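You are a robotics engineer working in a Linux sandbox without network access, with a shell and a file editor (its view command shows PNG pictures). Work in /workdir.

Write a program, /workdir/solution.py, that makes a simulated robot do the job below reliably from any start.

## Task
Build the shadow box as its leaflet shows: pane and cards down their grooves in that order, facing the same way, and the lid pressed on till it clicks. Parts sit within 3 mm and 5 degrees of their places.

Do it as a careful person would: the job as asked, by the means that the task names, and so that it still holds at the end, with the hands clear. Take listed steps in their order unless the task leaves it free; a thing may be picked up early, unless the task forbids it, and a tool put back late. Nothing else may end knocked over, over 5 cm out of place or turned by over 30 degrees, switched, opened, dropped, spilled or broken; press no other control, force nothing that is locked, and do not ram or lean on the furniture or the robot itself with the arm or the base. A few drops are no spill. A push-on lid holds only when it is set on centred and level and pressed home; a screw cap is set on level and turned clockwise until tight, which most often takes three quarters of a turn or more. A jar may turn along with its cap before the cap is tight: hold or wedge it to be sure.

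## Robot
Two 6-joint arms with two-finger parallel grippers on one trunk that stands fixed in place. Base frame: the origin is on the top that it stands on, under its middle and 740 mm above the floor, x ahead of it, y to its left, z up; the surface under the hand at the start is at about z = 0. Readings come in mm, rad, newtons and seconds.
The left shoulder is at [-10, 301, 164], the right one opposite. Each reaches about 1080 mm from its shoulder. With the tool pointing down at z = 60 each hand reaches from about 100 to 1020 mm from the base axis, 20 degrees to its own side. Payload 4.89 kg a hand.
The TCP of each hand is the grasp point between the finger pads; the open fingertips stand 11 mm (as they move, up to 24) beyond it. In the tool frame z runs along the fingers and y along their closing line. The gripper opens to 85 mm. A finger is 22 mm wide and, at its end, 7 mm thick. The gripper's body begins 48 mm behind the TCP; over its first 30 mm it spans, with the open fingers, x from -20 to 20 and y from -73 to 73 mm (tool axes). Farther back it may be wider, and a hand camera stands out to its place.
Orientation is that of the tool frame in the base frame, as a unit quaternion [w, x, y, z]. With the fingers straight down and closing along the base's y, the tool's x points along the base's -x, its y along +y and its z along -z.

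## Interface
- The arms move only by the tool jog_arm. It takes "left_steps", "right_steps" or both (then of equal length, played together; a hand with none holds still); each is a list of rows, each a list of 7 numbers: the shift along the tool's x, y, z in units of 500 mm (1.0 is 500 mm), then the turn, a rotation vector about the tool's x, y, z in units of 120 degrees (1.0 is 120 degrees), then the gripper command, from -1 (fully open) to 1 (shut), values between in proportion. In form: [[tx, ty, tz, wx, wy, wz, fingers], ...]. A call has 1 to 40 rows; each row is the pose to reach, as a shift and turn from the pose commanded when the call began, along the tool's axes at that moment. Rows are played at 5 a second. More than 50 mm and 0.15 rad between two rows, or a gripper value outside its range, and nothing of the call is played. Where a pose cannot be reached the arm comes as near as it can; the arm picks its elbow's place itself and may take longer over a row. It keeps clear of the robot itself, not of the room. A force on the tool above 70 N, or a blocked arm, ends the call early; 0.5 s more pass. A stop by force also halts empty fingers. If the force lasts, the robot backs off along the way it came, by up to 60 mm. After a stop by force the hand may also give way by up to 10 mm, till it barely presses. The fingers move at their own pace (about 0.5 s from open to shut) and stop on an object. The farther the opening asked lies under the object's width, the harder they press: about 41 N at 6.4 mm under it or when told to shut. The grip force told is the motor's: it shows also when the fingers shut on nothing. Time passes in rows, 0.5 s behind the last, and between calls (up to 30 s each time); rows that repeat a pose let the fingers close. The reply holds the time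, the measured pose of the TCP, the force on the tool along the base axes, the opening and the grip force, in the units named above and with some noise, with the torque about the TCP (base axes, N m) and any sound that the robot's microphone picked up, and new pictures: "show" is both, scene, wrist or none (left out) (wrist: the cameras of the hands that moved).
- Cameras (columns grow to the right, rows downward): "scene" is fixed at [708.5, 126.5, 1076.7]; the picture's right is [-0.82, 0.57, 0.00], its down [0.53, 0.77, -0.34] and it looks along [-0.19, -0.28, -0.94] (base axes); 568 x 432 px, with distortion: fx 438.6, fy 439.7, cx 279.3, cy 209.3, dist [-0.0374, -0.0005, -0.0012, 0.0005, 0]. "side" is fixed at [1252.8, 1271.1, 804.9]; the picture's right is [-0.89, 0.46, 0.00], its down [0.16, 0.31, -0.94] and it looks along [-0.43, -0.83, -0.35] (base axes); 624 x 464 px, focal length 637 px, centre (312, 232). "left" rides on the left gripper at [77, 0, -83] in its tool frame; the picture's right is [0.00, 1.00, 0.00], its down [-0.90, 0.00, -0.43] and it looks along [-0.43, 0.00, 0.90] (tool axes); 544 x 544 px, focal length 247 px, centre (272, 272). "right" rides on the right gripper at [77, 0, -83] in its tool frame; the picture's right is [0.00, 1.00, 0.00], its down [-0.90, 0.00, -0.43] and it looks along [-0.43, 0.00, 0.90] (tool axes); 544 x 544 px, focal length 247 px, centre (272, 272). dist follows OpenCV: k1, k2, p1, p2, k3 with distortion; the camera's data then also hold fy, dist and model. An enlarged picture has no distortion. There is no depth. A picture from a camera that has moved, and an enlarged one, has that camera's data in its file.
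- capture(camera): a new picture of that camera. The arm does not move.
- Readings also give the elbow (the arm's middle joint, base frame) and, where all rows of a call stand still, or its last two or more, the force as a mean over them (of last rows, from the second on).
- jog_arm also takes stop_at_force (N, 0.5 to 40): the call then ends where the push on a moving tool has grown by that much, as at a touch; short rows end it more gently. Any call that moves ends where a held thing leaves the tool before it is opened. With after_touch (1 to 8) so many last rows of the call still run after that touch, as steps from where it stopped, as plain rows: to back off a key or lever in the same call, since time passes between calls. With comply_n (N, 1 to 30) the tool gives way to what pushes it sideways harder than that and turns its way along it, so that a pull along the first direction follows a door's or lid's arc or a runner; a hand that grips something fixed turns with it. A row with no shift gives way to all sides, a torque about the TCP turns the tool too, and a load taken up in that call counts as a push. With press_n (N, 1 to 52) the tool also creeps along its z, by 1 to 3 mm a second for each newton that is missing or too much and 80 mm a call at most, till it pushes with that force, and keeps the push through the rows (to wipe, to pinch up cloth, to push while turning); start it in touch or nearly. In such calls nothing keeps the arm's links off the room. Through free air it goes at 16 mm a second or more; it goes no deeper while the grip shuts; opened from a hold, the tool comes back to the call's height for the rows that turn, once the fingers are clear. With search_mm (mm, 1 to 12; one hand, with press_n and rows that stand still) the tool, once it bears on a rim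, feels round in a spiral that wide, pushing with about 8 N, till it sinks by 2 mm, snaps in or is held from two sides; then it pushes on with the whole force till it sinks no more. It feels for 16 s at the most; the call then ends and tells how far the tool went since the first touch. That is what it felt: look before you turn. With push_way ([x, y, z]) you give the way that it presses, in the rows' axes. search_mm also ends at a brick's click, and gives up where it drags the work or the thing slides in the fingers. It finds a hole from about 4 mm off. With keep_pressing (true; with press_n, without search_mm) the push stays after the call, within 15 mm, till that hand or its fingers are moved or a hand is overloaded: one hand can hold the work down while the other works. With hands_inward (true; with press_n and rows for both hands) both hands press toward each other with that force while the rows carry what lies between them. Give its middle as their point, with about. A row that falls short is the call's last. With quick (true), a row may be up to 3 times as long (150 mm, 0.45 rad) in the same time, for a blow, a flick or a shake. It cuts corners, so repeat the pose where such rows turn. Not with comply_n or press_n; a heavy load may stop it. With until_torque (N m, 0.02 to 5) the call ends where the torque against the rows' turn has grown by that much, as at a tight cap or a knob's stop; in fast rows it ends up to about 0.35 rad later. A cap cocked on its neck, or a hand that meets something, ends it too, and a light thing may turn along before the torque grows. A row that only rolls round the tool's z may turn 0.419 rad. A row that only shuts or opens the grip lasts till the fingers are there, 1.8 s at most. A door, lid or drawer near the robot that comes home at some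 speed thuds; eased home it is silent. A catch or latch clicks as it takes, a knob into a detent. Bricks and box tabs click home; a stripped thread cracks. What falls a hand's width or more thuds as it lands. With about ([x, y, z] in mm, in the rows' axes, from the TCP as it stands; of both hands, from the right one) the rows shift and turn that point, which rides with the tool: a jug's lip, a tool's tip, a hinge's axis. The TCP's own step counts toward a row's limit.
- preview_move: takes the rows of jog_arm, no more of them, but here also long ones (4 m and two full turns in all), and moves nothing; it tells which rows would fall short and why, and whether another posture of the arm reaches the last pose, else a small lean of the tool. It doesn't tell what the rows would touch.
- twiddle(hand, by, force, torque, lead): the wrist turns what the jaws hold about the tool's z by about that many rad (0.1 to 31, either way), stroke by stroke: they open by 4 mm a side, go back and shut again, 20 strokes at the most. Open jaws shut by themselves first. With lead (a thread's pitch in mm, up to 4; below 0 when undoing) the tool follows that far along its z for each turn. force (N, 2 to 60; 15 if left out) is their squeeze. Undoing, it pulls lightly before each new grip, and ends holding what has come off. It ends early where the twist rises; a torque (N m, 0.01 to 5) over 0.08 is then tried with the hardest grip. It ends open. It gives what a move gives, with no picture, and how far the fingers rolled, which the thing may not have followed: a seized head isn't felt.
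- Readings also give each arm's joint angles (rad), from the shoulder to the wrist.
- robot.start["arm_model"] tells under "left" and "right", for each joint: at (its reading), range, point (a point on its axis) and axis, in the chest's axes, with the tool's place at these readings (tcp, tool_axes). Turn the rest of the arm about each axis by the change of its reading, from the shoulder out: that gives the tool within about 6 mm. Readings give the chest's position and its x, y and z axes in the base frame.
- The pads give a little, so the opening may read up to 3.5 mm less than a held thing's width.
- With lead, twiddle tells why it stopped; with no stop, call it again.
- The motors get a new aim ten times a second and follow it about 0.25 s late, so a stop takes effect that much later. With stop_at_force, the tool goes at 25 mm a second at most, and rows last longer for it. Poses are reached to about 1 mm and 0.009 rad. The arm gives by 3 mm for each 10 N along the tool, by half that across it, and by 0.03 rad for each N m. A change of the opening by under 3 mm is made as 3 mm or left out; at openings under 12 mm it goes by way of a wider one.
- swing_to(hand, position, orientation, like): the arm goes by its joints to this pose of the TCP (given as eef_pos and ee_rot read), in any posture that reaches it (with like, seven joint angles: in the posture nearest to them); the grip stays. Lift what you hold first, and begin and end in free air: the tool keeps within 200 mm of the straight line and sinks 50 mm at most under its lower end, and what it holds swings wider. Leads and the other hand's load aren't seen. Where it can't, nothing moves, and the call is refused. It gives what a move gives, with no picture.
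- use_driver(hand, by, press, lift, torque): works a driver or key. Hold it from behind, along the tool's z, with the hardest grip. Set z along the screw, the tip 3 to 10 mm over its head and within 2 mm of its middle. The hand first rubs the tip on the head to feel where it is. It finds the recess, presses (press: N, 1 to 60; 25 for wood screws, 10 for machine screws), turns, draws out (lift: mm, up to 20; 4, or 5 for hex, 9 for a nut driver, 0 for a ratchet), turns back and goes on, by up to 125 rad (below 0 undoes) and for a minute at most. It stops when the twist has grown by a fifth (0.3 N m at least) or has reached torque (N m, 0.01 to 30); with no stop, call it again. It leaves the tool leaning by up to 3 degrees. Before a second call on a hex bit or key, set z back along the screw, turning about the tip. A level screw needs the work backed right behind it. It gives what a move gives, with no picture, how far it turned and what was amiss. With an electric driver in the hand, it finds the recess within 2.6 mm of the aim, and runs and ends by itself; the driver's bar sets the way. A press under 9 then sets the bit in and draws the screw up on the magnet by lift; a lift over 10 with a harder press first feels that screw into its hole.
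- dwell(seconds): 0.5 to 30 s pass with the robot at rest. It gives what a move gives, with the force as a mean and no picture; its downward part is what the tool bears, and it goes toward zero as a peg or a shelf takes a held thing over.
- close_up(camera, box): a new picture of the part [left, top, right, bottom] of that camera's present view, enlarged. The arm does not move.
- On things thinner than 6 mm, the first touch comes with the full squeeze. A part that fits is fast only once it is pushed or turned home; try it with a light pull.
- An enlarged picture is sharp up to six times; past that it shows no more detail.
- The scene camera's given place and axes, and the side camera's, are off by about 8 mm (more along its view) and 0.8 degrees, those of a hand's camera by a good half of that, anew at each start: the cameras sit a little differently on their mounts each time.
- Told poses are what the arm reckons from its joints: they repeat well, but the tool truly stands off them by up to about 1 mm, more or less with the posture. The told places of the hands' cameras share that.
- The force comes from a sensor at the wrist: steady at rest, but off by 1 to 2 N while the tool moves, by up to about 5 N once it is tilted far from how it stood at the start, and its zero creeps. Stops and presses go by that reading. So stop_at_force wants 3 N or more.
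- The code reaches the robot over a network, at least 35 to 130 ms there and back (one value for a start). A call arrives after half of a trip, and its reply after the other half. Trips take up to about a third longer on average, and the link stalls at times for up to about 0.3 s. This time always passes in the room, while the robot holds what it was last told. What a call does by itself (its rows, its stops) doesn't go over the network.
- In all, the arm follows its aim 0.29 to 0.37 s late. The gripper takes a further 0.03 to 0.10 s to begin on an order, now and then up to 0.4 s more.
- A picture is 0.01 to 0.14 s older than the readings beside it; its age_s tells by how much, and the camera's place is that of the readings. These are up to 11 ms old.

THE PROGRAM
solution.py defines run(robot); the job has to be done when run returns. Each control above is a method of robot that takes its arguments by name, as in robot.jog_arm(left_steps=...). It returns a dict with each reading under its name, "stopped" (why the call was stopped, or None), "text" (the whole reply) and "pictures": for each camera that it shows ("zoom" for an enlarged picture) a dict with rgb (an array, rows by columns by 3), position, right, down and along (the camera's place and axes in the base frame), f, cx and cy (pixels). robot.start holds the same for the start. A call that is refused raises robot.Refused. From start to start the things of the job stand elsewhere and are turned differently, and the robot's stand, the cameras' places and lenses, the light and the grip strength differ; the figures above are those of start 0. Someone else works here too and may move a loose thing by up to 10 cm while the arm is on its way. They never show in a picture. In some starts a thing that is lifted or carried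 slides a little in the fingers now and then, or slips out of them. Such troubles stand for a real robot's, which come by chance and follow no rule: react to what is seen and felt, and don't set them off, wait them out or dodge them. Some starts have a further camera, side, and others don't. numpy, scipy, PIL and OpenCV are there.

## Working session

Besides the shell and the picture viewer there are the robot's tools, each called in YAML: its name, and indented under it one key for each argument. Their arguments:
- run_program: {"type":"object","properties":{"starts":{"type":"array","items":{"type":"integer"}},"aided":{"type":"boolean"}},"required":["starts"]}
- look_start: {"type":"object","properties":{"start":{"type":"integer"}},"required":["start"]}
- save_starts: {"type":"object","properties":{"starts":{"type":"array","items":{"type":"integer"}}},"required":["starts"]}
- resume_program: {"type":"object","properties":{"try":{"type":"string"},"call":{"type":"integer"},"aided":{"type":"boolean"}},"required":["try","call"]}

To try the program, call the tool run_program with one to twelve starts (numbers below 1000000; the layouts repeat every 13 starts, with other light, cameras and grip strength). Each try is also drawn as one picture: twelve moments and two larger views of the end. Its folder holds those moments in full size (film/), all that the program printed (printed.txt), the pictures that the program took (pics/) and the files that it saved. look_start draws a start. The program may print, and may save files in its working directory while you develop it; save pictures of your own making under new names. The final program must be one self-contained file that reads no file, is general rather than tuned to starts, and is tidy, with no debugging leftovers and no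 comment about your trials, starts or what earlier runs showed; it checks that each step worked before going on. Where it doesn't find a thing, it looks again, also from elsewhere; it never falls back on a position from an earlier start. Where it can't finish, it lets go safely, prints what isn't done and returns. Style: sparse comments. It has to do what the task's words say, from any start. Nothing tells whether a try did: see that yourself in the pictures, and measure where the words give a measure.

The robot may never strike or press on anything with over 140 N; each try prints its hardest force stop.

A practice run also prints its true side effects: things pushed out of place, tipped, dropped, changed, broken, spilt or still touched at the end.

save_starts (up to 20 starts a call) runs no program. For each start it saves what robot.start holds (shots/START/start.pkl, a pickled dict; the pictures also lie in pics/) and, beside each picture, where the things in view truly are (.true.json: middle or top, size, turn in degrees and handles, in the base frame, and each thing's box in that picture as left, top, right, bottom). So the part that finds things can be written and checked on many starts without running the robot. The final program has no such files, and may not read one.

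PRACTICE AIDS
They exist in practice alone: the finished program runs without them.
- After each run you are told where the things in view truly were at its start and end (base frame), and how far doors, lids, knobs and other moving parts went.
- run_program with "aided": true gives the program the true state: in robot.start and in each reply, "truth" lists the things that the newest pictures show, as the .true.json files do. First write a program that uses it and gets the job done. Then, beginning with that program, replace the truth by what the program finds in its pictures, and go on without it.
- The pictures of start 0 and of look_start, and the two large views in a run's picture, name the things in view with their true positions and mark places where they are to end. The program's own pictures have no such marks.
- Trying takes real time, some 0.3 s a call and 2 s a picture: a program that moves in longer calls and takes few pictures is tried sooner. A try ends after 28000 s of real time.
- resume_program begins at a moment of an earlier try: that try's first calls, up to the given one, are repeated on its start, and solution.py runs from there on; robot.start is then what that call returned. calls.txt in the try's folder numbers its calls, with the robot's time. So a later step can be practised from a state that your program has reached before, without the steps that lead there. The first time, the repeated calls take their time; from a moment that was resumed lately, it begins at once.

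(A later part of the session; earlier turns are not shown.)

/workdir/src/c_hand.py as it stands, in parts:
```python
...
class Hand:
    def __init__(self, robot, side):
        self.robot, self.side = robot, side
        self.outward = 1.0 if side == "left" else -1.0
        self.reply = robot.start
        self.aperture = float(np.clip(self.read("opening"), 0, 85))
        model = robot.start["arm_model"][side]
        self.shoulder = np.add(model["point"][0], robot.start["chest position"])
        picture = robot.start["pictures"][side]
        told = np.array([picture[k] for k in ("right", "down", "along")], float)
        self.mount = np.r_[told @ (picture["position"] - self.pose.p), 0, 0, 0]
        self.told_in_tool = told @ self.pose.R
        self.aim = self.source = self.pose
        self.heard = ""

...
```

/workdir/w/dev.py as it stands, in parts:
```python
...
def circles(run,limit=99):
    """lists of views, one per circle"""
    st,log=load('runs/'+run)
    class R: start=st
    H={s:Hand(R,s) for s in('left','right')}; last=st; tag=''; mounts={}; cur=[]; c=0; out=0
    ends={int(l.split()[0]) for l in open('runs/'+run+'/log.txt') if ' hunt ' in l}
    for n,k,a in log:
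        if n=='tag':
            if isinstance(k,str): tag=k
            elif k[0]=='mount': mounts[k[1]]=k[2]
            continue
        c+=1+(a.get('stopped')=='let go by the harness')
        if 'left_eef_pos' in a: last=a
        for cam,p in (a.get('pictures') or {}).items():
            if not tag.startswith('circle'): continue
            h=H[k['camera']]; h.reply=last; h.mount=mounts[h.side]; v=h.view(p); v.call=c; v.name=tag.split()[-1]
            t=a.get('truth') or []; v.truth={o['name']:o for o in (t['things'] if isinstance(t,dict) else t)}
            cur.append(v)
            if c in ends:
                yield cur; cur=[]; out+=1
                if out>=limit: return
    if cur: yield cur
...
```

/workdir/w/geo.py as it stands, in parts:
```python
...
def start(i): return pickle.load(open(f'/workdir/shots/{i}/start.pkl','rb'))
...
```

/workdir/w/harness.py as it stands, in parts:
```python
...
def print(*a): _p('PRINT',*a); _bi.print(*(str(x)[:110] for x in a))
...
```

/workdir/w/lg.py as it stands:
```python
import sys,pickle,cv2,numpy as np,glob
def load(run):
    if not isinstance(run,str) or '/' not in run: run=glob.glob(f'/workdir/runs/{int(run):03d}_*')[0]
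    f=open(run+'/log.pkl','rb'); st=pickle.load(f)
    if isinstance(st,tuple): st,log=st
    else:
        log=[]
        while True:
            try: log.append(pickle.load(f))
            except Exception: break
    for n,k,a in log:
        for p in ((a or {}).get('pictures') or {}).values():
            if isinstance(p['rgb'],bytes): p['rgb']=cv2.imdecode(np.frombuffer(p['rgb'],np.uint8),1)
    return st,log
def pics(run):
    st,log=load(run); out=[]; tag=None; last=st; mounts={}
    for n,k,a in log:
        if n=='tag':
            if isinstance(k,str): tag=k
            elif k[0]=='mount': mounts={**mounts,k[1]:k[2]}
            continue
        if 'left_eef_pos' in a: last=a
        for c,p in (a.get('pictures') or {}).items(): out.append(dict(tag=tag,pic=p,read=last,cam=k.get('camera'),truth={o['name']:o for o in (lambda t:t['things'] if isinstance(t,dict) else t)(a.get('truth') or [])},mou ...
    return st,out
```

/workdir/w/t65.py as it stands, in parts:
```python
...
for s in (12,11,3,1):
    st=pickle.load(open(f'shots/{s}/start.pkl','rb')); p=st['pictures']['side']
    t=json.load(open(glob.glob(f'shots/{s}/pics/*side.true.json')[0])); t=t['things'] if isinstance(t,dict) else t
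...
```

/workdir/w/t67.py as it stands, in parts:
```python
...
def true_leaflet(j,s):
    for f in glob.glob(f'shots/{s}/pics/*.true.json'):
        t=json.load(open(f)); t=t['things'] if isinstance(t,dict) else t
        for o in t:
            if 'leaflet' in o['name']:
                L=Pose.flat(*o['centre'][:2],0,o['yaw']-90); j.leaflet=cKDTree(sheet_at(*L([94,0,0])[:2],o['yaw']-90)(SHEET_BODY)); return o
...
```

```bash
cd /workdir && export PYTHONPATH=$PYTHONPATH:w && cat > w/t76.py <<'E'
from dev import *
import json,glob,pickle
ims=[]
for s in range(13):
    T={}
    for f in glob.glob(f'shots/{s}/pics/*.true.json'):
        t=json.load(open(f)); t=t['things'] if isinstance(t,dict) else t
        for o in t: T[o['name']]=o
    b=T.get('shadow box board'); print(s,b and (b['centre'],b['size'],b['yaw']),[ (n,o['centre'],o['size']) for n,o in T.items() if 'card' not in n and 'shadow' not in n and 'pane' not in n])
    st=pickle.load(open(f'shots/{s}/start.pkl','rb')); p=st['pictures']['scene']; ax=np.array([p[k] for k in('right','down','along')])
    gy,gx=np.meshgrid(np.linspace(600,-600,400),np.linspace(1000,100,300)); d=(np.stack([gx,gy,0*gx],-1)-p['position'])@ax.T
    uv=(np.array([p['cx'],p['cy']])+p['f']*d[...,:2]/d[...,2:]).astype(np.float32)
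    im=cv2.remap(np.asarray(p['rgb'])[...,::-1],uv[...,0],uv[...,1],cv2.INTER_LINEAR); im=np.ascontiguousarray(im)
    for x in (600,700,800): cv2.line(im,(0,int((1000-x)/3)),(25,int((1000-x)/3)),(255,0,255),1); cv2.putText(im,str(x),(26,int((1000-x)/3)+4),0,0.35,(255,0,255),1)
    cv2.putText(im,str(s),(4,20),0,0.7,(255,0,255),2); ims.append(im)
ims=ims[:12]; cv2.imwrite('w/m.png',np.vstack([np.hstack(ims[i:i+4]) for i in range(0,12,4)]))
E
python3 w/t76.py
```

```text
0 None []
1 ([470.0, -50.0, 13.0], [800.0, 340.0, 25.0], 90.0) []
2 ([472.0, -122.0, 13.0], [800.0, 340.0, 25.0], 90.0) []
3 ([470.0, 100.0, 13.0], [800.0, 340.0, 25.0], 90.0) []
4 None []
5 None []
6 None []
7 None []
8 None []
9 None []
10 None []
11 None []
12 None []
```

View /workdir/w/m.png

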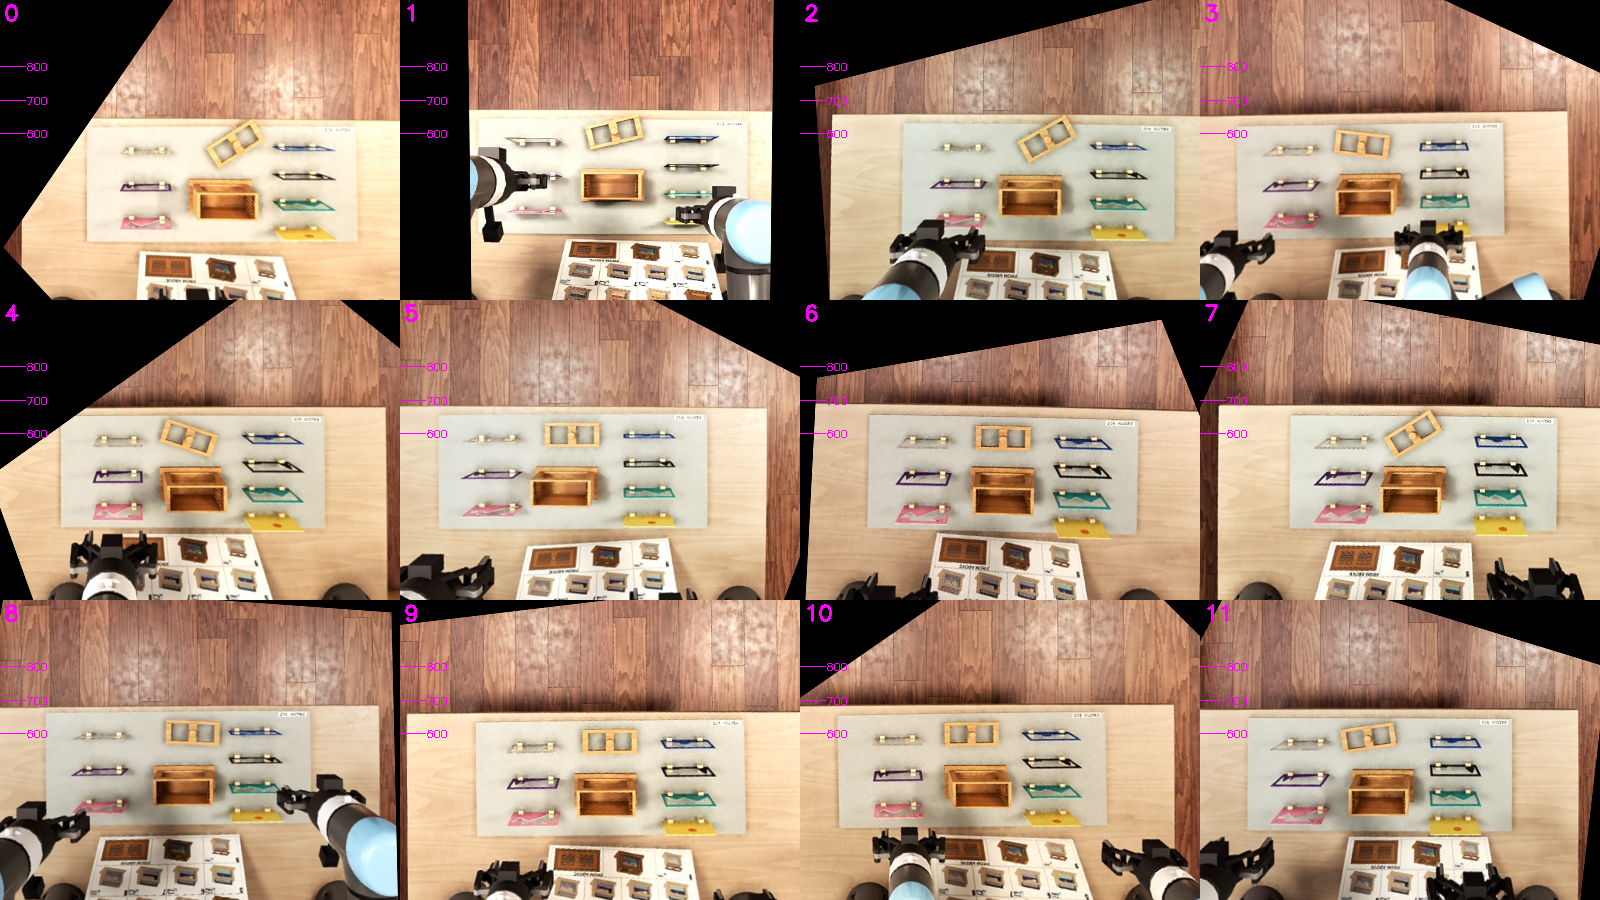

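```bash
cd /workdir && wc -l src/*.py && cat src/a_base.py src/c_hand.py
```

```text
  113 src/a_base.py
  116 src/b_find.py
  343 src/b_fit.py
  190 src/c_hand.py
   64 src/c_plan.py
  484 src/d_job.py
 1310 total
"""Builds the shadow box: six cards and the pane down their grooves, then the lid.

Lengths are in mm in the base frame. A thing's own axes are x through its face
(towards the viewer), y along it and z up.
"""
from itertools import product

import cv2
import numpy as np
from scipy.ndimage import gaussian_filter1d, map_coordinates
from scipy.optimize import least_squares, minimize
from scipy.spatial import cKDTree
from scipy.spatial.distance import cdist
from scipy.spatial.transform import Rotation

# The leaflet's steps, from the back wall to the window.
ORDER = ("yellow", "pink", "teal", "blue", "purple", "black", "pane")
# Hue, its tolerance and the least saturation.
HUES = dict(wood=(42, 23, 0.22), yellow=(50, 17, 0.32), pink=(345, 21, 0.08), teal=(165, 28, 0.2),
            blue=(222, 22, 0.25), purple=(282, 30, 0.2))
# The outline of each picture on its card: y from the middle, and height over the lower edge.
SCENERY = dict(
    yellow=[(-8.5 + 12 * np.cos(a), 70 + 12 * np.sin(a)) for a in np.linspace(0, 2 * np.pi, 7)],
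    pink=[(-44, 9), (14, 66), (44, 39), (59, 59)],
    teal=[(-63, 26), (-26, 62), (9, 29), (30, 48), (63, 18)],
    blue=[(-63, 16), (-36, 28), (-6, 33), (-6, 42), (8, 54), (20, 42), (20, 32), (63, 16)],
    purple=[(-45, 8), (-20, 20), (10, 26), (28, 26), (34, 48), (41, 30), (50, 60), (60, 25)],
    black=[(-60, 38), (-48, 76), (-34, 16), (18, 16)],
    pane=[(-61, 10), (61, 10), (61, 86), (-61, 86)])
GROOVE_PITCH = 9.0
RIM = np.array([[-36, -80, 0], [-36, 80, 0], [36, 80, 0], [36, -80, 0]], float)
RIM_Z = 130.0
BOARD_Z = 9.0
SUNK = 7.0
CARD_W, CARD_H, CARD_T = 140.0, 100.0, 2.0
LID_H, LID_T, KNOB_H, KNOB_D = 12.0, 6.0, 20.0, 22.0
SHEET_W, SHEET_H = 420, 297
# The leaflet's drawings: left, top, right, bottom and shade.
SHEET_BLOCKS = [(8, 5, 192, 24, 0.6), (18, 53, 84, 110, 0.1), (28, 234, 78, 284, 0.6),
                (140, 215, 218, 286, 0.1), (266, 220, 400, 288, 0.1)]
SHEET_BLOCKS += [(22 + 101 * (k % 4), 54 + 88 * (k // 4), 86 + 101 * (k % 4), 112 + 88 * (k // 4), 0.45)
                 for k in range(1, 8)]

DIRECTIONS = 12
LOOSE = (5,) * 6
TIP = 24.0
UP = np.array([0.0, 0.0, 1.0])
POINTING_DOWN = np.diag([-1.0, 1.0, -1.0])


class Trouble(Exception):
    """A step failed, and may be tried again."""


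class DeadEnd(Exception):
    """The job can't go on."""


def turn(axis, degrees):
    return Rotation.from_euler(axis, degrees, degrees=True).as_matrix()


def wrap(degrees, period=360.0):
    return (degrees + period / 2) % period - period / 2


def attitude(yaw, lean=0.0):
    """Tool pointing down; at yaw 0 the camera is on the -x side, and lean raises that side."""
    return turn("z", yaw) @ POINTING_DOWN @ turn("y", lean)


class Pose:
    def __init__(self, p, R):
        self.p, self.R = np.array(p, float), R

    @classmethod
    def flat(cls, x, y, z, yaw):
        return cls([x, y, z], turn("z", yaw))

    @property
    def yaw(self):
        return np.degrees(np.arctan2(self.R[1, 0], self.R[0, 0]))

    @property
    def tilt(self):
        return np.degrees(np.arccos(min(abs(self.R[2, 2]), 1)))

    def __call__(self, points):
        return np.asarray(points, float) @ self.R.T + self.p

    def __matmul__(self, other):
        return Pose(self(other.p), self.R @ other.R)

    def inverse(self):
        return Pose(-self.R.T @ self.p, self.R.T)

    def shifted(self, shift):
        return Pose(self.p + shift, self.R)

    def raised(self, height):
        return self.shifted(height * UP)

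    def advanced(self, length):
        """Shifted along its own z."""
        return self.shifted(length * self.R[:, 2])

    def gap(self, other):
        """Shift and rotation vector that lead to other, in this pose's axes."""
        return self.R.T @ (other.p - self.p), Rotation.from_matrix(self.R.T @ other.R).as_rotvec()

    def toward(self, other, share):
        shift, spin = self.gap(other)
        return self @ Pose(share * shift, Rotation.from_rotvec(share * spin).as_matrix())


# ---------------------------------------------------------------- arms

def heading(pose):
    return np.degrees(np.arctan2(-pose.R[0, 1], pose.R[1, 1]))


def between(a, b, share):
    """A tool pose on the way from a to b; the wrist turns by way of yaw 0, clear of its stops."""
    yaw_a, yaw_b = heading(a), heading(b)
    tilt = Pose(a.p, turn("z", -yaw_a) @ a.R).toward(Pose(b.p, turn("z", -yaw_b) @ b.R), share)
    return Pose(tilt.p, turn("z", yaw_a + share * (yaw_b - yaw_a)) @ tilt.R)


def tipped(point, R):
    """The tool pose with its shut fingertips at a point."""
    return Pose(point, R).advanced(-TIP)


def gripper(aperture):
    """Balls that fill the gripper and its camera: x, y, z in the tool's axes, and radius."""
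    half = aperture / 2
    finger = [(x, half + 4, z, 4) for x in (-7, 0, 7) for z in range(-9, 22, 6)]
    finger += [(x, *ball) for x in (-5, 5)
               for ball in ((half + 10, -16, 10), (half + 17, -29, 16), (half / 2 + 36, -48, 16), (50, -69, 17))]
    body = [(0, 0, -85, 42), (-13, 0, -82, 44), (45, 0, -105, 25), (77, 0, -95, 30)]
    return np.r_[finger, np.multiply(finger, (1, -1, 1, 1)), body]


def placed(balls, *poses):
    return np.concatenate([np.c_[pose(balls[:, :3]), balls[:, 3]] for pose in poses])


def clearance(balls, things):
    """The least gap between the balls and the board or the points of things."""
    return (np.minimum(things.query(balls[:, :3])[0], balls[:, 2] - BOARD_Z) - balls[:, 3]).min()


def apart(balls, others):
    return (cdist(balls[:, :3], others[:, :3]) - balls[:, 3:] - others[:, 3]).min()


class Hand:
    def __init__(self, robot, side):
        self.robot, self.side = robot, side
        self.outward = 1.0 if side == "left" else -1.0
        self.reply = robot.start
        self.aperture = float(np.clip(self.read("opening"), 0, 85))
        model = robot.start["arm_model"][side]
        self.shoulder = np.add(model["point"][0], robot.start["chest position"])
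        picture = robot.start["pictures"][side]
        told = np.array([picture[k] for k in ("right", "down", "along")], float)
        self.mount = np.r_[told @ (picture["position"] - self.pose.p), 0, 0, 0]
        self.told_in_tool = told @ self.pose.R
        self.aim = self.source = self.pose
        self.heard = ""

    def read(self, name):
        return np.array(self.reply[f"{self.side}_{name}"], float)

    @property
    def pose(self):
        w, x, y, z = self.read("ee_rot")
        return Pose(self.read("eef_pos"), Rotation.from_quat([x, y, z, w]).as_matrix())

    @property
    def holding(self):
        return self.aperture == 0 and self.read("opening") > 0.8

    def eye_at(self, eye, R):
        """The tool pose that puts the camera at eye."""
        return Pose(eye - R @ self.told_in_tool.T @ self.mount[:3], R)

    def play(self, poses, **options):
        fingers = 1 - 2 * self.aperture / 85
        rows = [[float(v) for v in (*shift / 500, *spin / np.radians(120), fingers)]
                for shift, spin in map(self.aim.gap, poses)]
        self.reply = self.robot.jog_arm(**{self.side + "_steps": rows}, show="none", **options)
        self.heard += str(self.reply.get("heard") or "")
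        # The joints come to rest somewhere near their aim, so the readings correct it only in part.
        stopped, miss = self.reply["stopped"], np.linalg.norm(self.pose.p - poses[-1].p)
        self.aim = self.pose if stopped or miss > 2 else poses[-1].toward(self.pose, 0.3)
        return stopped

    def move(self, goal, step=30.0, **options):
        """A straight move that eases in and out. Returns why it stopped, if it did."""
        shift, spin = self.aim.gap(between(self.aim, goal, 0.25))
        rows = 6.4 * max(np.linalg.norm(shift) / step, np.linalg.norm(spin) / 0.13)
        if rows > 37:
            return self.move(between(self.aim, goal, 0.5), step, **options) or self.move(goal, step, **options)
        shares = (1 - np.cos(np.linspace(0, np.pi, int(rows) + 2)[1:])) / 2
        return self.play([between(self.aim, goal, s) for s in shares] + [goal], **options)

    def creep(self, goal, step, force):
        """Steady small steps that end at a touch. Returns why they stopped, if they did."""
        rows = int(np.clip(np.ceil(np.linalg.norm(goal.p - self.aim.p) / step), 1, 39))
        return self.play([self.aim.toward(goal, k / rows) for k in range(1, rows + 1)] + [goal], stop_at_force=force)

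    def go(self, *goals, step=30.0, **options):
        for goal in goals:
            stopped = self.move(goal, step, **options)
            shift, spin = self.pose.gap(goal)
            if stopped or np.linalg.norm(shift) > 8 or np.linalg.norm(spin) > 0.06:
                raise Trouble(f"the {self.side} arm did not get through: {stopped or 'it fell short'}")

    def rise(self, height):
        """Straight up to a height, or as far towards it as the arm reaches."""
        least = min(self.links(self.aim)[1] - 1, 5)
        for lift in np.arange(height - self.aim.p[2], 0, -10):
            if self.links(self.aim.raised(lift))[1] > least:
                return self.go(self.aim.raised(lift))

    def settle(self, goal, point=(0, 0, TIP), within=0.45):
        """Stays at the goal till a point that rides with the tool is there, seen from above."""
        for _ in range(6):
            if np.linalg.norm((self.pose(point) - goal(point))[:2]) < within:
                break
            self.play([goal, goal])

    def fingers(self, aperture, rows=4):
        self.aperture = aperture
        self.play([self.aim] * rows)

    def shut(self):
        self.fingers(0)
        self.source = self.aim
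        if not self.holding:
            raise Trouble("the fingers shut on nothing")

    def check_hold(self, widest=CARD_T + 0.7):
        if not self.holding:
            raise Trouble("it slipped out of the fingers")
        if self.read("opening") > widest:
            raise Trouble("the fingers stand too far apart for it")

    def view(self, picture):
        view, inner = View(picture, self.pose.p, self.mount), float(self.read("opening")) / 2
        tip = TIP - 13 * (inner / 42.5) ** 2
        for side in (np.array([1, 1, 1]), np.array([1, -1, 1])):
            view.cover(self.pose(side * box([-12, inner - 1, -20], [12, inner + 11, tip])))
            view.cover(self.pose(side * box([-18, inner + 2, -60], [18, inner + 26, tip - 36])))
            view.cover(self.pose(side * box([-20, 0, -70], [20, 72, -48])))
        return view

    def look(self, points=None, margin=12):
        """A picture, enlarged round the points if there are any."""
        if points is None:
            return self.view(self.robot.capture(camera=self.side)["pictures"][self.side])
        whole = self.robot.start["pictures"][self.side]
        axes = self.told_in_tool @ self.pose.R.T
        guess = View({**whole, **dict(zip(("right", "down", "along"), axes))}, self.pose.p, self.mount)
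        uv = np.clip(guess.project(points).reshape(-1, 2), 0, guess.size)
        side = int(np.clip(np.ptp(uv, axis=0).max() + 2 * margin, guess.size.min() / 6, guess.size.min()))
        corner = np.clip((uv.min(0) + uv.max(0) - side) / 2, 0, guess.size - side).astype(int)
        part = [int(v) for v in (*corner, *(corner + side))]
        return self.view(self.robot.close_up(camera=self.side, box=part)["pictures"]["zoom"])

    def links(self, pose):
        """The arm at a tool pose as balls, and how much is to spare in its reach and its joints."""
        mirror = np.array([1, -self.outward, 1])
        base, (x, y, z) = self.shoulder * mirror, pose.R.T * mirror
        wrist = pose.p * mirror - 242 * z
        d = wrist - base
        pan = np.arctan2(d[1], d[0]) - np.arcsin(134 / max(np.hypot(d[0], d[1]), 135))
        ahead, inward = turn("z", np.degrees(pan)).T[:2]
        link = np.cross(inward, -z)
        knuckle = wrist - 100 * link / np.linalg.norm(link)
        out, up = (knuckle - base) @ ahead, knuckle[2] - base[2]
        span = np.hypot(out, up)
        rise = np.arctan2(up, out) + np.arccos(min((425 ** 2 + span ** 2 - 392 ** 2) / (2 * 425 * span), 1))
        elbow = base + 425 * (np.cos(rise) * ahead + np.sin(rise) * UP)
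        joint = knuckle - 127 * inward
        capsules = [(base + 38 * inward, base + 178 * inward, 62),
                    (base + 138 * inward, elbow + 138 * inward, 56),
                    (elbow + 20 * inward, elbow + 150 * inward, 60),
                    (elbow, joint + 0.115 * (joint - elbow), 48),
                    (joint, knuckle, 62),
                    (knuckle, wrist, 56),
                    (wrist - 20 * z, wrist + 125 * z, 45)]
        level = np.degrees(pan) + self.outward * heading(pose)
        roll = level + wrap(np.degrees(np.arctan2(-self.outward * link @ y, -link @ x)) - level)
        spare = min(800 - span, span - 200, 3.5 * (172 - abs(roll)), 300 * (np.linalg.norm(link) - 0.25))
        return np.concatenate([np.linspace([*a * mirror, r], [*b * mirror, r], 12) for a, b, r in capsules]), spare

    def room(self, path, things):
        """The least that is to spare along a path of tool poses, in reach or towards things."""
        poses = [path[0]] + [between(a, b, s) for a, b in zip(path, path[1:]) for s in (0.25, 0.5, 0.75, 1)]
        balls, spares = zip(*map(self.links, poses))
        return min(*spares, clearance(np.concatenate(balls), things))
```

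```bash
cd /workdir && cat src/c_plan.py
```

```text
# ---------------------------------------------------------------- holds

def top_holds(depth):
    """Holds on a card's top edge, each with a cost. A hold is the thing's pose in the tool's axes."""
    return [(tipped(aside * attitude(yaw)[:, 0] - depth * UP, attitude(yaw, lean)).inverse(), cost)
            for lean, aside, cost in ((-10, 0, 0), (-20, 0, 3), (-20, 25, 8)) for yaw in (90, -90)]


CARD_HOLDS = top_holds(27)
LID_HOLDS = [(tipped((1 + 0.19 * lean) * UP, attitude(yaw, lean)).inverse(), lean)
             for yaw, lean in ((90, 0), (-90, 0), (0, 20), (45, 20), (-45, 20), (90, 20), (-90, 20))]
SCOOP_APERTURE = 26
SLANTS = (22, 30, 38, 45, 60, 75, 90, 105, 120, 135, 150)

CARD_BOX = [-CARD_T / 2, -CARD_W / 2, -CARD_H], [CARD_T / 2, CARD_W / 2, 0]
CARD_BODY = solid(*CARD_BOX, 3)
HOLDER_BODY = np.concatenate([solid([-11, y - 8, -CARD_H], [11, y + 8, 16 - CARD_H], 3) for y in (-40, 40)])
LID_BODY = np.r_[solid([-36, -80, -LID_H], [36, 80, 0], 4), solid([-8, -8, 0], [8, 8, KNOB_H], 4)]
FRAME_BODY = np.concatenate([solid([-48, -92, -121], [48, 92, -109], 4)] + [
    sign * solid(corner, [36, 80, 0], 4)
    for sign in np.array([[1, 1, 1], [-1, -1, 1]]) for corner in ([31, -80, -110], [-36, 71, -110])])
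SHEET_BODY = np.r_[solid([-2, -SHEET_W / 2, 0], [-2, SHEET_W / 2, SHEET_H + 3], 10),
                   Pose([0, 0, 265], turn("y", 43))(solid([0, -170, -230], [0, 170, 0], 10))]


def closes_freely(grasp, others):
    """Whether no other thing lies between the fingers there."""
    between_pads = solid([-7, -12, -9], [7, 12, 20], 4)
    return others.query(grasp(between_pads))[0].min() > 3


def scoops(card):
    """Ways to take a card by a short side: a cost, the hold, the tool's approach, and the pose in which it shuts.

    Where the tool can't lie in the card's plane, one finger goes under the edge and the card swings into line.
    The tool shuts where both fingers meet the card together, so that neither pushes it away.
    """
    for side, yaw, slant, miss in product((-1, 1), (-90, 90), SLANTS, range(-45, 46, 9)):
        R = turn("x", -side * slant) @ attitude(yaw)
        askew = R @ turn("x", miss)
        tilt = np.degrees(np.arccos(np.clip(-card.R[2] @ askew[:, 2], -1, 1)))
        for down, depth in product((0, 7, 16, 32, 50, 68, 84, 93, 100) if tilt < 66 else (), (24, 17, 13, 10)):
            edge = np.array([0, side * CARD_W / 2, -down])
            tip = edge + depth * R[:, 2]
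            if 6 < -tip[2] < CARD_H - 6:
                offset = np.clip(0.3 * miss, -9, 9)
                even = np.clip(depth * np.tan(np.radians(miss)) / 2, offset - 4.5, offset + 4.5)
                grasp, bite = (card @ tipped(edge + askew @ [0, y, depth], askew) for y in (offset, even))
                near = grasp.shifted(-7 * card.R @ R[:, 2])
                cost = 100 / depth + abs(miss) / 12 + max(tilt - 40, 0) / 8 + abs(slant - 70) / 40
                yield cost, tipped(tip, R).inverse(), [near.advanced(-50), near.advanced(-20), near, grasp], bite


def meeting(giver, held, hold, middle):
    """The card's pose at which the two tools lean apart evenly, each to its own side."""
    given, taken = held.R[2], hold.R[2]
    y, z = (v / np.linalg.norm(v) for v in (giver.outward * (taken - given), -taken - given))
    return Pose(middle, np.array([np.cross(y, z), y, z])).advanced(CARD_H / 2)


def lookouts(card, hold):
    return [card @ hold.inverse().shifted([x, 0, 110]) for x in (-75, 75)]
```

```bash
cd /workdir && cat src/d_job.py
```

```text
# ---------------------------------------------------------------- the job

# Camera places: for the whole board x, y to the hand's side, z and lean; round a point x, y, z, yaw and lean.
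SURVEYS = [(210, 0, 480, -20), (380, 120, 480, -5), (300, -100, 420, -15)]
VIEWPOINTS = [(40, -110, 370, 90, 0), (40, 110, 370, -90, 0), (-130, 0, 400, 0, -10), (110, 0, 370, 0, 15),
              (0, 0, 400, 0, 0), (-170, 60, 400, 0, -20), (-170, -60, 400, 0, -20),
              (-100, -150, 370, 90, 0), (-100, 150, 370, -90, 0), (120, -150, 370, 90, 0), (120, 150, 370, -90, 0),
              (-130, 170, 400, 0, -10), (-130, -170, 400, 0, -10)]
MEETINGS = [(480, 0, 270), (540, 0, 300), (490, 100, 310), (490, -100, 310), (560, 0, 380)]
SAFE_Z = 330.0
ATTEMPTS = 6


class Job:
    def __init__(self, robot):
        self.robot = robot
        self.hands = [Hand(robot, side) for side in ("left", "right")]
        self.hand = self.leaflet = self.frame = self.lid = None
        self.views, self.stands, self.groove, self.scooped = [], {}, 0, []

    def other(self, hand):
        return self.hands[hand is self.hands[0]]

    def park(self, hand):
        hand.go(Pose([350, 265 * hand.outward, 760], attitude(0, -40)), step=48)

    def use(self, hand):
        """Gives the room over the board to one hand."""
        if hand is not self.hand:
            self.park(self.other(hand))
            self.hand = hand

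    def travel(self, goal, hand=None):
        """To a pose above everything on the board, clear of the leaflet."""
        hand = hand or self.hand
        high = np.clip(max(hand.aim.p[2], goal.p[2]), SAFE_Z, 520)
        hub = Pose([420, 0.5 * (hand.aim.p[1] + goal.p[1]), high], attitude(0))
        ways = [goal], [hub, goal]
        hand.go(*max(ways, key=lambda way: min(hand.room([hand.aim, *way], self.leaflet), 10)), step=45)

    # ------------------------------------------------------------ looking

    def find_leaflet(self):
        views = [hand.view(self.robot.start["pictures"][hand.side]) for hand in self.hands]
        for _ in range(3):
            sheet, sure = find_sheet(views)
            if sure > 0.45:
                self.leaflet = cKDTree(sheet(SHEET_BODY))
                return views
            for hand in self.hands:
                hand.go(hand.aim.raised(40) @ Pose([0, 0, 0], turn("y", 15)))
            views = [hand.look() for hand in self.hands]
        raise Trouble("the leaflet was not found")

    def survey(self, x, aside, z, lean):
        middle = self.frame.p[1] if self.frame else 0
        own = self.hand.outward
        y = own * max(own * middle + aside, -40)
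        self.travel(self.hand.eye_at(np.array([x, y, z]), attitude(0, lean)))
        self.views = [self.hand.look(box([330, middle + dy - 110, BOARD_Z], [620, middle + dy + 110, RIM_Z]))
                      for dy in (-220, 0, 220)]

    def locate(self, shape, z, yaws):
        """Roughly where a thing stands on the board, or None."""
        for place in [None] * bool(self.views) + SURVEYS:
            if place:
                self.survey(*place)
            pose, sure = shape.find(self.views, Pose.flat(480, 0, z, 0), (200, 440, yaws), 4)
            if sure > 0.25:
                return Pose.flat(*pose.p[:2], z, pose.yaw)
        return None

    def find_frame(self):
        self.views = []
        frame = self.locate(FRAME, RIM_Z, 45)
        if frame is None:
            raise Trouble("the frame was not found")
        self.frame = frame

    def calibrate(self):
        """Measures on the frame's rim how the hands' cameras truly sit, till both see it in the same place."""
        hands, seen = sorted(self.hands, key=lambda hand: hand.outward * self.frame.p[1]), {}
        for attempt in range(8):
            hand, views = hands[attempt % 2], []
            self.use(hand)
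            for yaw, lean, height, aside in ((90, 0, 165, 25), (90, 25, 220, 0), (-90, 0, 220, 15), (-90, 25, 170, 0)):
                eye = self.frame.raised(height + 12 * (attempt // 2)).p + aside * attitude(yaw)[:, 0]
                self.travel(hand.eye_at(eye, attitude(yaw, lean)))
                views.append(hand.look(self.frame(RIM), 36))
            mount, frame, sure = fit_mount(views, self.frame, hand.mount)
            if sure < 0.72:
                self.find_frame()
                continue
            hand.mount, self.frame, seen[hand] = mount, frame, frame.p[:2]
            if len(seen) == 2 and np.linalg.norm(np.subtract(*seen.values())) < 2.5:
                return
        raise Trouble("the frame could not be measured")

    def prepare(self):
        views = self.find_leaflet()
        self.use(self.hands[0])
        self.find_frame()
        self.calibrate()
        for view, hand in zip(views, self.hands):
            view.place(hand.mount)
        self.leaflet = cKDTree(find_sheet(views)[0](SHEET_BODY))
        self.views = []
        self.stands = {colour: self.locate(CARDS[colour], BOARD_Z + CARD_H, 8) for colour in ORDER}
        self.lid = self.locate(LID, BOARD_Z + LID_H, 90)

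    def see_frame(self, spot, load=None):
        """Measures the frame with the tool at a spot in its axes; load, in the tool's axes, blocks the view."""
        hand = self.hand
        for _ in range(4):
            self.travel(self.frame @ spot)
            for points, spans, step in ((self.frame(RIM), (12, 12, 5), 1.5), (None, (130, 130, 45), 4)):
                view = hand.look(points, 28)
                if load is not None:
                    view.cover(hand.pose(load))
                frame, sure = FRAME.find([view], self.frame, spans, step)
                if sure > (0.5 if step < 2 else 0.35):
                    moved = np.linalg.norm(frame(RIM) - self.frame(RIM), axis=1).max()
                    self.frame = frame
                    if moved < 6 and step < 2:
                        return view
                    break
            else:
                self.find_frame()
        raise Trouble("the frame could not be measured")

    def see_stand(self, colour, views):
        """Measures a card in its holder. Returns whether the pictures show it there."""
        card, sure = CARDS[colour].find(views, self.stands[colour], (18, 18, 5), 1.5)
        if sure > 0.45:
            self.stands[colour] = Pose.flat(*card([0, 0, -85])[:2], BOARD_Z + CARD_H, card.yaw)
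        return sure > 0.45

    def circle(self, point, size):
        """Pictures of the place round a point, from three sides."""
        def tour(hand):
            poses = [hand.eye_at(np.array([point[0] + x, point[1] + y, z]), attitude(yaw, lean))
                     for x, y, z, yaw, lean in VIEWPOINTS]
            return [pose for pose in poses if hand.room([pose], self.leaflet) > 10][:3]

        self.use(max(self.hands, key=lambda hand: (len(tour(hand)), hand.outward * point[1])))
        self.hand.aperture, views = 85, []
        corners = box([*point[:2] - size, 0], [*point[:2] + size, max(CARD_H, point[2] + 70)])
        for pose in tour(self.hand):
            self.travel(pose)
            views.append(self.hand.look(corners, 0))
        return views

    def search(self, shape, places):
        """Looks round each place, then all over the board, for a thing in any pose. Returns it and its pictures."""
        middle = shape.spots.mean(0)
        for x, y in [place[:2] for place in places] + list(product((400, 560), (0, -280, 280))):
            place = np.array([x, y, BOARD_Z])
            views = self.circle(place, 160)
            pose, sure = shape.hunt(views, *landings(shape, place, 200, self.frame)) if views else (None, 0)
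            views = self.circle(pose(middle), 90) if sure > 0.2 else []
            if views:
                pose, sure = surest([shape.settle(views, pose, LOOSE), shape.hunt(views, *guesses(pose, middle, 6, 6))])
                if sure > 0.35:
                    return pose, views
        raise DeadEnd("a dropped piece was not found")

    def clutter(self, *more):
        """The points of all that stands on the board."""
        parts = [*more, self.leaflet.data, self.frame(FRAME_BODY)]
        parts += [stand(HOLDER_BODY) for stand in self.stands.values() if stand]
        parts += [self.seat(groove).raised(-SUNK)(CARD_BODY) for groove in range(self.groove)]
        parts += [self.stands[colour](CARD_BODY) for colour in ORDER[self.groove + 1:] if self.stands[colour]]
        return cKDTree(np.concatenate(parts + ([self.lid(LID_BODY)] if self.lid else [])))

    # ------------------------------------------------------------ taking

    def choose(self, holds, path):
        """Takes the hand and the hold that leave most room along the path of a thing."""
        def worth(option):
            hand, (held, cost) = option
            room = hand.room([pose @ held.inverse() for pose in path], self.leaflet)
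            swing = abs(heading(hand.aim) - heading(path[0] @ held.inverse()))
            return min(room, 30) + room / 200 + 2 * (hand is self.hand) - swing / 180 - cost

        hand, (held, _) = max(product(self.hands, holds), key=worth)
        self.use(hand)
        return hand, held

    def grip(self, hand, thing, held):
        """Comes in along the thing's z and shuts on it. Returns the hold as it turned out."""
        grasp = thing @ held.inverse()
        hand.go(thing.advanced(38) @ held.inverse())
        hand.go(grasp, stop_at_force=5)
        hand.settle(grasp)
        hand.shut()
        return hand.pose.inverse() @ thing

    def seat(self, groove):
        """Where a card's top edge is when it is flush with the rim over its groove."""
        return self.frame @ Pose.flat((groove - 3) * GROOVE_PITCH, 0, 0, 0)

    def way_in(self):
        seat = self.seat(self.groove)
        return [seat.raised(145), seat.raised(30)]

    def pick_card(self):
        """Takes the card out of its holder. Returns the hold."""
        colour = ORDER[self.groove]
        card = self.stands[colour]
        over = card.shifted([-55, 0, 150])
        hand, held = self.choose(CARD_HOLDS, [self.way_in()[0], over, card, card.raised(150), *self.way_in()])
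        hand.aperture = 30
        self.travel(over @ held.inverse())
        if not self.see_stand(colour, [hand.look(card(box([-8, -80, -CARD_H], [8, 80, 0])))]):
            raise Trouble("it does not stand in its holder")
        held = self.grip(hand, self.stands[colour], held)
        hand.go(hand.aim.raised(152))
        return held

    def fetch_card(self, places):
        """Finds the card however it lies and gets it by its top edge. Returns the hold."""
        colour = ORDER[self.groove]
        card, views = self.search(CARDS[colour], places)
        card = right_way_round(views, colour, card)
        for other in ORDER[self.groove + 1:]:
            if self.stands[other] and np.linalg.norm(self.stands[other].p - card([0, 0, -CARD_H / 2])) < 150:
                self.see_stand(other, views)
        things, others = self.clutter(card(CARD_BODY)), self.clutter()
        for aperture, hand, (held, _) in product((30, 12), (self.hand, self.other(self.hand)),
                                                 CARD_HOLDS + top_holds(16)):
            path = [card.advanced(height) @ held.inverse() for height in (38, 25, 12, 0)]
            way = [path[0].raised(200), path[0], path[-1], path[-1].raised(200)]
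            if (card.R[2, 2] > 0 and path[0].tilt < 58 and clearance(placed(gripper(aperture), *path), things) > 1
                    and closes_freely(path[-1], others) and hand.room(way, things) > 5
                    and hand.room([pose @ held.inverse() for pose in self.way_in()], self.leaflet) > 0):
                self.use(hand)
                hand.aperture = aperture
                self.travel(Pose([*path[0].p[:2], SAFE_Z], path[0].R))
                held = self.grip(hand, card, held)
                hand.rise(SAFE_Z)
                return held
        return self.hand_over(self.scoop(card, things, others))

    def scoop(self, card, things, others):
        """Takes a card by a short side. Returns the hold, which is only rough."""
        balls, options = gripper(SCOOP_APERTURE), []
        for cost, held, path, bite in scoops(card):
            swept = placed(balls, *path)
            gap = clearance(swept, things)
            if gap > 0.3 and closes_freely(path[-1], others):
                cost += sum(5 for old in self.scooped if np.linalg.norm(held.p - old.p) < 15)
                options.append((cost - 1.5 * min(gap, 2.5) - min(clearance(swept, others), 5), held, path, bite))
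        options.sort(key=lambda option: option[0])
        for margin, (_, held, path, bite), hand in product((5, -4), options, self.hands):
            high = Pose([*path[0].p[:2], SAFE_Z], path[0].R)
            if hand.room([high, path[0], path[-1]], things) > margin and self.plan_meeting(hand, held):
                self.use(hand)
                self.scooped.append(held)
                hand.aperture = SCOOP_APERTURE
                self.travel(high)
                hand.go(path[0])
                hand.go(path[-2], stop_at_force=5)
                hand.settle(path[-2])
                hand.creep(path[-1], 1.5, 4)
                hand.fingers(SCOOP_APERTURE - 9)
                hand.creep(bite, 1.5, 4)
                hand.shut()
                hand.go(hand.aim.raised(100), step=8)
                hand.rise(SAFE_Z)
                hand.check_hold()
                return held
        raise DeadEnd("the fingers can't get at a dropped piece where it lies")

    def plan_meeting(self, giver, held):
        """Where the card can pass to the other hand, and that hand's hold; None if nowhere."""
        taker, options = self.other(giver), []
        for (hold, cost), middle in product(CARD_HOLDS, MEETINGS):
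            card = meeting(giver, held, hold, middle)
            giving, taking = card @ held.inverse(), [*lookouts(card, hold), card @ hold.inverse()]
            own = np.r_[placed(gripper(30), giving), giver.links(giving)[0]]
            gap = min(apart(own, np.r_[placed(gripper(30), pose), taker.links(pose)[0]]) for pose in taking)
            room = min(gap - 8, giver.room([giving, giving.advanced(-90)], self.leaflet),
                       taker.room(taking + [pose @ hold.inverse() for pose in self.way_in()], self.leaflet))
            if room > 0:
                options.append((cost + middle[2] / 5 - min(room, 30), card, hold))
        return min(options, key=lambda option: option[0])[1:] if options else None

    def hand_over(self, held):
        """The other hand measures the card and takes it by its top edge. Returns that hold."""
        giver, taker, colour = self.hand, self.other(self.hand), ORDER[self.groove]
        taker.aperture = 30
        for _ in range(3):
            plan = self.plan_meeting(giver, held)
            if plan is None:
                break
            expected, hold = plan
            self.travel(expected @ held.inverse())
            views = []
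            for pose in lookouts(expected, hold):
                self.travel(pose, taker)
                views.append(taker.look(expected(box([0, -90, -CARD_H - 20], [0, 90, 20]))))
                views[-1].cover(giver.pose(box([-12, -10, -15], [12, 10, TIP])))
                views[-1].cover(giver.pose(box([-20, -45, -70], [20, 45, -12])))
            card, sure = CARDS[colour].hunt(views, *guesses(expected, held.inverse()([0, 0, TIP]), 3, (12, 3, 3)))
            if sure < 0.35:
                break
            held = giver.pose.inverse() @ card
            if np.linalg.norm(card(box(*CARD_BOX)) - expected(box(*CARD_BOX)), axis=1).max() < 20:
                hold = self.grip(taker, card, hold)
                taker.source = (self.stands[colour] or self.seat(self.groove)) @ hold.inverse()
                giver.fingers(30)
                giver.go(giver.aim.advanced(-90))
                self.use(taker)
                return hold
            self.park(taker)
        raise Trouble("it could not be passed to the other hand")

    def pick_lid(self, places):
        """Takes the lid by its knob. Returns the hold."""
        lid, self.lid = self.lid or self.search(LID, places)[0], None
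        if abs(wrap(lid.yaw - self.frame.yaw)) > 90:
            lid = lid @ Pose.flat(0, 0, 0, 180)
        things, path = self.clutter(), [lid.advanced(height) for height in (60, 40, 20, 0)]
        holds = [(held, cost) for held, cost in LID_HOLDS
                 if clearance(placed(gripper(42), *(pose @ held.inverse() for pose in path)), things) > 3]
        if lid.tilt > 50 or not holds:
            raise DeadEnd("the lid lies with its knob out of reach")
        hand, held = self.choose(holds, [self.frame.raised(130), lid.raised(150), lid, lid.raised(160),
                                         self.frame.raised(50), self.frame])
        hand.aperture = 42
        self.travel(lid.raised(150) @ held.inverse())
        for height in (150, 60) if lid.tilt < 3 and lid.p[2] < BOARD_Z + LID_H + 4 else ():
            hand.go(lid.raised(height) @ held.inverse())
            lid, sure = LID.find([hand.look(lid(RIM), 25)], lid, (24, 24, 8), 3)
            if sure < 0.4:
                raise Trouble("it does not lie where it was seen")
            lid = Pose.flat(*lid.p[:2], BOARD_Z + LID_H, lid.yaw)
        held = self.grip(hand, lid, held)
        if abs(hand.read("opening") - KNOB_D) > 4:
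            raise Trouble("the fingers missed its knob")
        hand.rise(210)
        return held

    # ------------------------------------------------------------ putting

    def put_card(self, held):
        hand = self.hand
        for aside in (0, 1.2, -1.2, 3, -3, 5, -5):
            hand.check_hold()
            over = self.frame.inverse() @ self.seat(self.groove).raised(CARD_H) @ held.inverse().shifted([0, aside, 0])
            self.see_frame(over.raised(45), held(box([-2.5, -73, -CARD_H - 10], [2.5, 73, 0])))
            over = self.frame @ over
            if not hand.move(over.raised(14), stop_at_force=4):
                hand.settle(over.raised(14), held([0, 0, -CARD_H]))
                if not hand.creep(over.raised(-14), 1.2, 4):
                    break
            hand.go(over.raised(45))
        else:
            raise Trouble("it does not go into its groove")
        lowest = hand.aim(box([-11, 0, TIP], [11, 0, TIP]))[:, 2].min()
        hand.move(hand.aim.raised(self.frame.p[2] + 2 - lowest), stop_at_force=10)
        hand.fingers(14)
        hand.go(hand.aim.raised(40))

    def seated(self, least):
        """Whether the card shows in its groove and a fingertip finds nothing standing out over it."""
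        hand, held = self.choose(CARD_HOLDS, self.way_in())
        hand.aperture, known = 30, self.frame
        try:
            view = self.see_frame(held.inverse().raised(145))
        except Trouble:
            self.frame = known
            return False
        seat = self.seat(self.groove)
        if shows_in_groove(view, ORDER[self.groove], seat) < least:
            return False
        hand.aperture = 0
        tips = held.inverse()([0, 0, TIP])
        touch = seat @ held.inverse().raised(6 - tips[2])
        hand.go(touch.raised(100))
        blocked = hand.move(touch, stop_at_force=4)
        hand.rise(260)
        return not blocked

    def put_lid(self, held):
        hand = self.hand
        over = held.inverse().raised(LID_T)
        self.see_frame(over.shifted([130, 0, 110]), held(box([-37, -81, -LID_H], [37, 81, 0])))
        over = self.frame @ over
        hand.go(over.raised(45))
        hand.go(over.raised(14), stop_at_force=6)
        hand.settle(over.raised(14))
        hand.heard = ""
        hand.creep(over.raised(-4), 1.5, 6)
        for force in (25, 38, 50):
            hand.check_hold(KNOB_D + 4)
            hand.play([hand.aim] * 10, press_n=force, push_way=(-hand.aim.R[2]).tolist())
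            if "snap" in hand.heard:
                break
        else:
            raise Trouble("it did not click")
        hand.fingers(50)
        hand.move(hand.aim.raised(40))
        hand.go(hand.aim.raised(80))

    def lid_is_on(self):
        seat = self.frame.raised(LID_T)
        lid, sure = LID.find([self.hand.look(self.frame(RIM), 20)], seat, (12, 12, 4), 1.5)
        return sure > 0.3 and abs(lid.p[2] - seat.p[2]) < 3

    def clear(self):
        """Lays back what is still held and parks both hands."""
        for hand in self.hands:
            hand.fingers(hand.aperture, 2)
        for hand in sorted(self.hands, key=lambda hand: hand.holding):
            if hand.holding:
                hand.rise(SAFE_Z)
                self.travel(Pose([*hand.source.p[:2], SAFE_Z], hand.source.R), hand)
                hand.move(hand.source, stop_at_force=5)
            hand.fingers(hand.aperture or min(hand.read("opening") + 14, 85))
            if hand.aim.p[2] < 500:
                hand.move(hand.aim.advanced(-40))
            hand.rise(SAFE_Z)
            self.park(hand)

    def whereabouts(self, home):
        """The places to search for a part that was lost on the way from its home."""
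        last = self.hand.pose.p
        return [(last + home.p) / 2, home.p, self.frame.p] if home else [last, self.frame.p]

    def fit_card(self, groove):
        self.groove, self.scooped, stand = groove, [], self.stands[ORDER[groove]]
        places, over_frame = [] if stand else self.whereabouts(None), False
        for attempt in range(ATTEMPTS):
            try:
                if attempt:
                    self.clear()
                if over_frame and self.seated(0.35):
                    return
                self.put_card(self.fetch_card(places) if places else self.pick_card())
                if self.seated(0.2):
                    return
                raise Trouble("it is not down in its groove")
            except Trouble as trouble:
                print(f"{ORDER[groove]}: {trouble}")
                places = self.whereabouts(stand)
                over_frame |= np.linalg.norm((self.hand.pose.p - self.frame.p)[:2]) < 100
        raise DeadEnd(f"the {ORDER[groove]} piece could not be fitted")

    def fit_lid(self):
        self.groove, home = len(ORDER), self.lid
        places = self.whereabouts(home)
        for attempt in range(ATTEMPTS):
            try:
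                if attempt:
                    self.clear()
                self.put_lid(self.pick_lid(places))
            except Trouble as trouble:
                print(f"lid: {trouble}")
                places = self.whereabouts(home)
            else:
                if self.lid_is_on():
                    return
                raise DeadEnd("the lid clicked but does not show level on the frame")
        raise DeadEnd("the lid could not be fitted")


def run(robot):
    job, left = Job(robot), [*ORDER, "lid"]
    try:
        job.prepare()
        for groove, colour in enumerate(ORDER):
            job.fit_card(groove)
            left.remove(colour)
        job.fit_lid()
        left.remove("lid")
    except (Trouble, DeadEnd, robot.Refused) as trouble:
        print(f"Not done: {', '.join(left)}. Stopped because {trouble}.")
    try:
        job.clear()
    except (Trouble, robot.Refused) as trouble:
        print(f"The hands could not be parked: {trouble}.")
```

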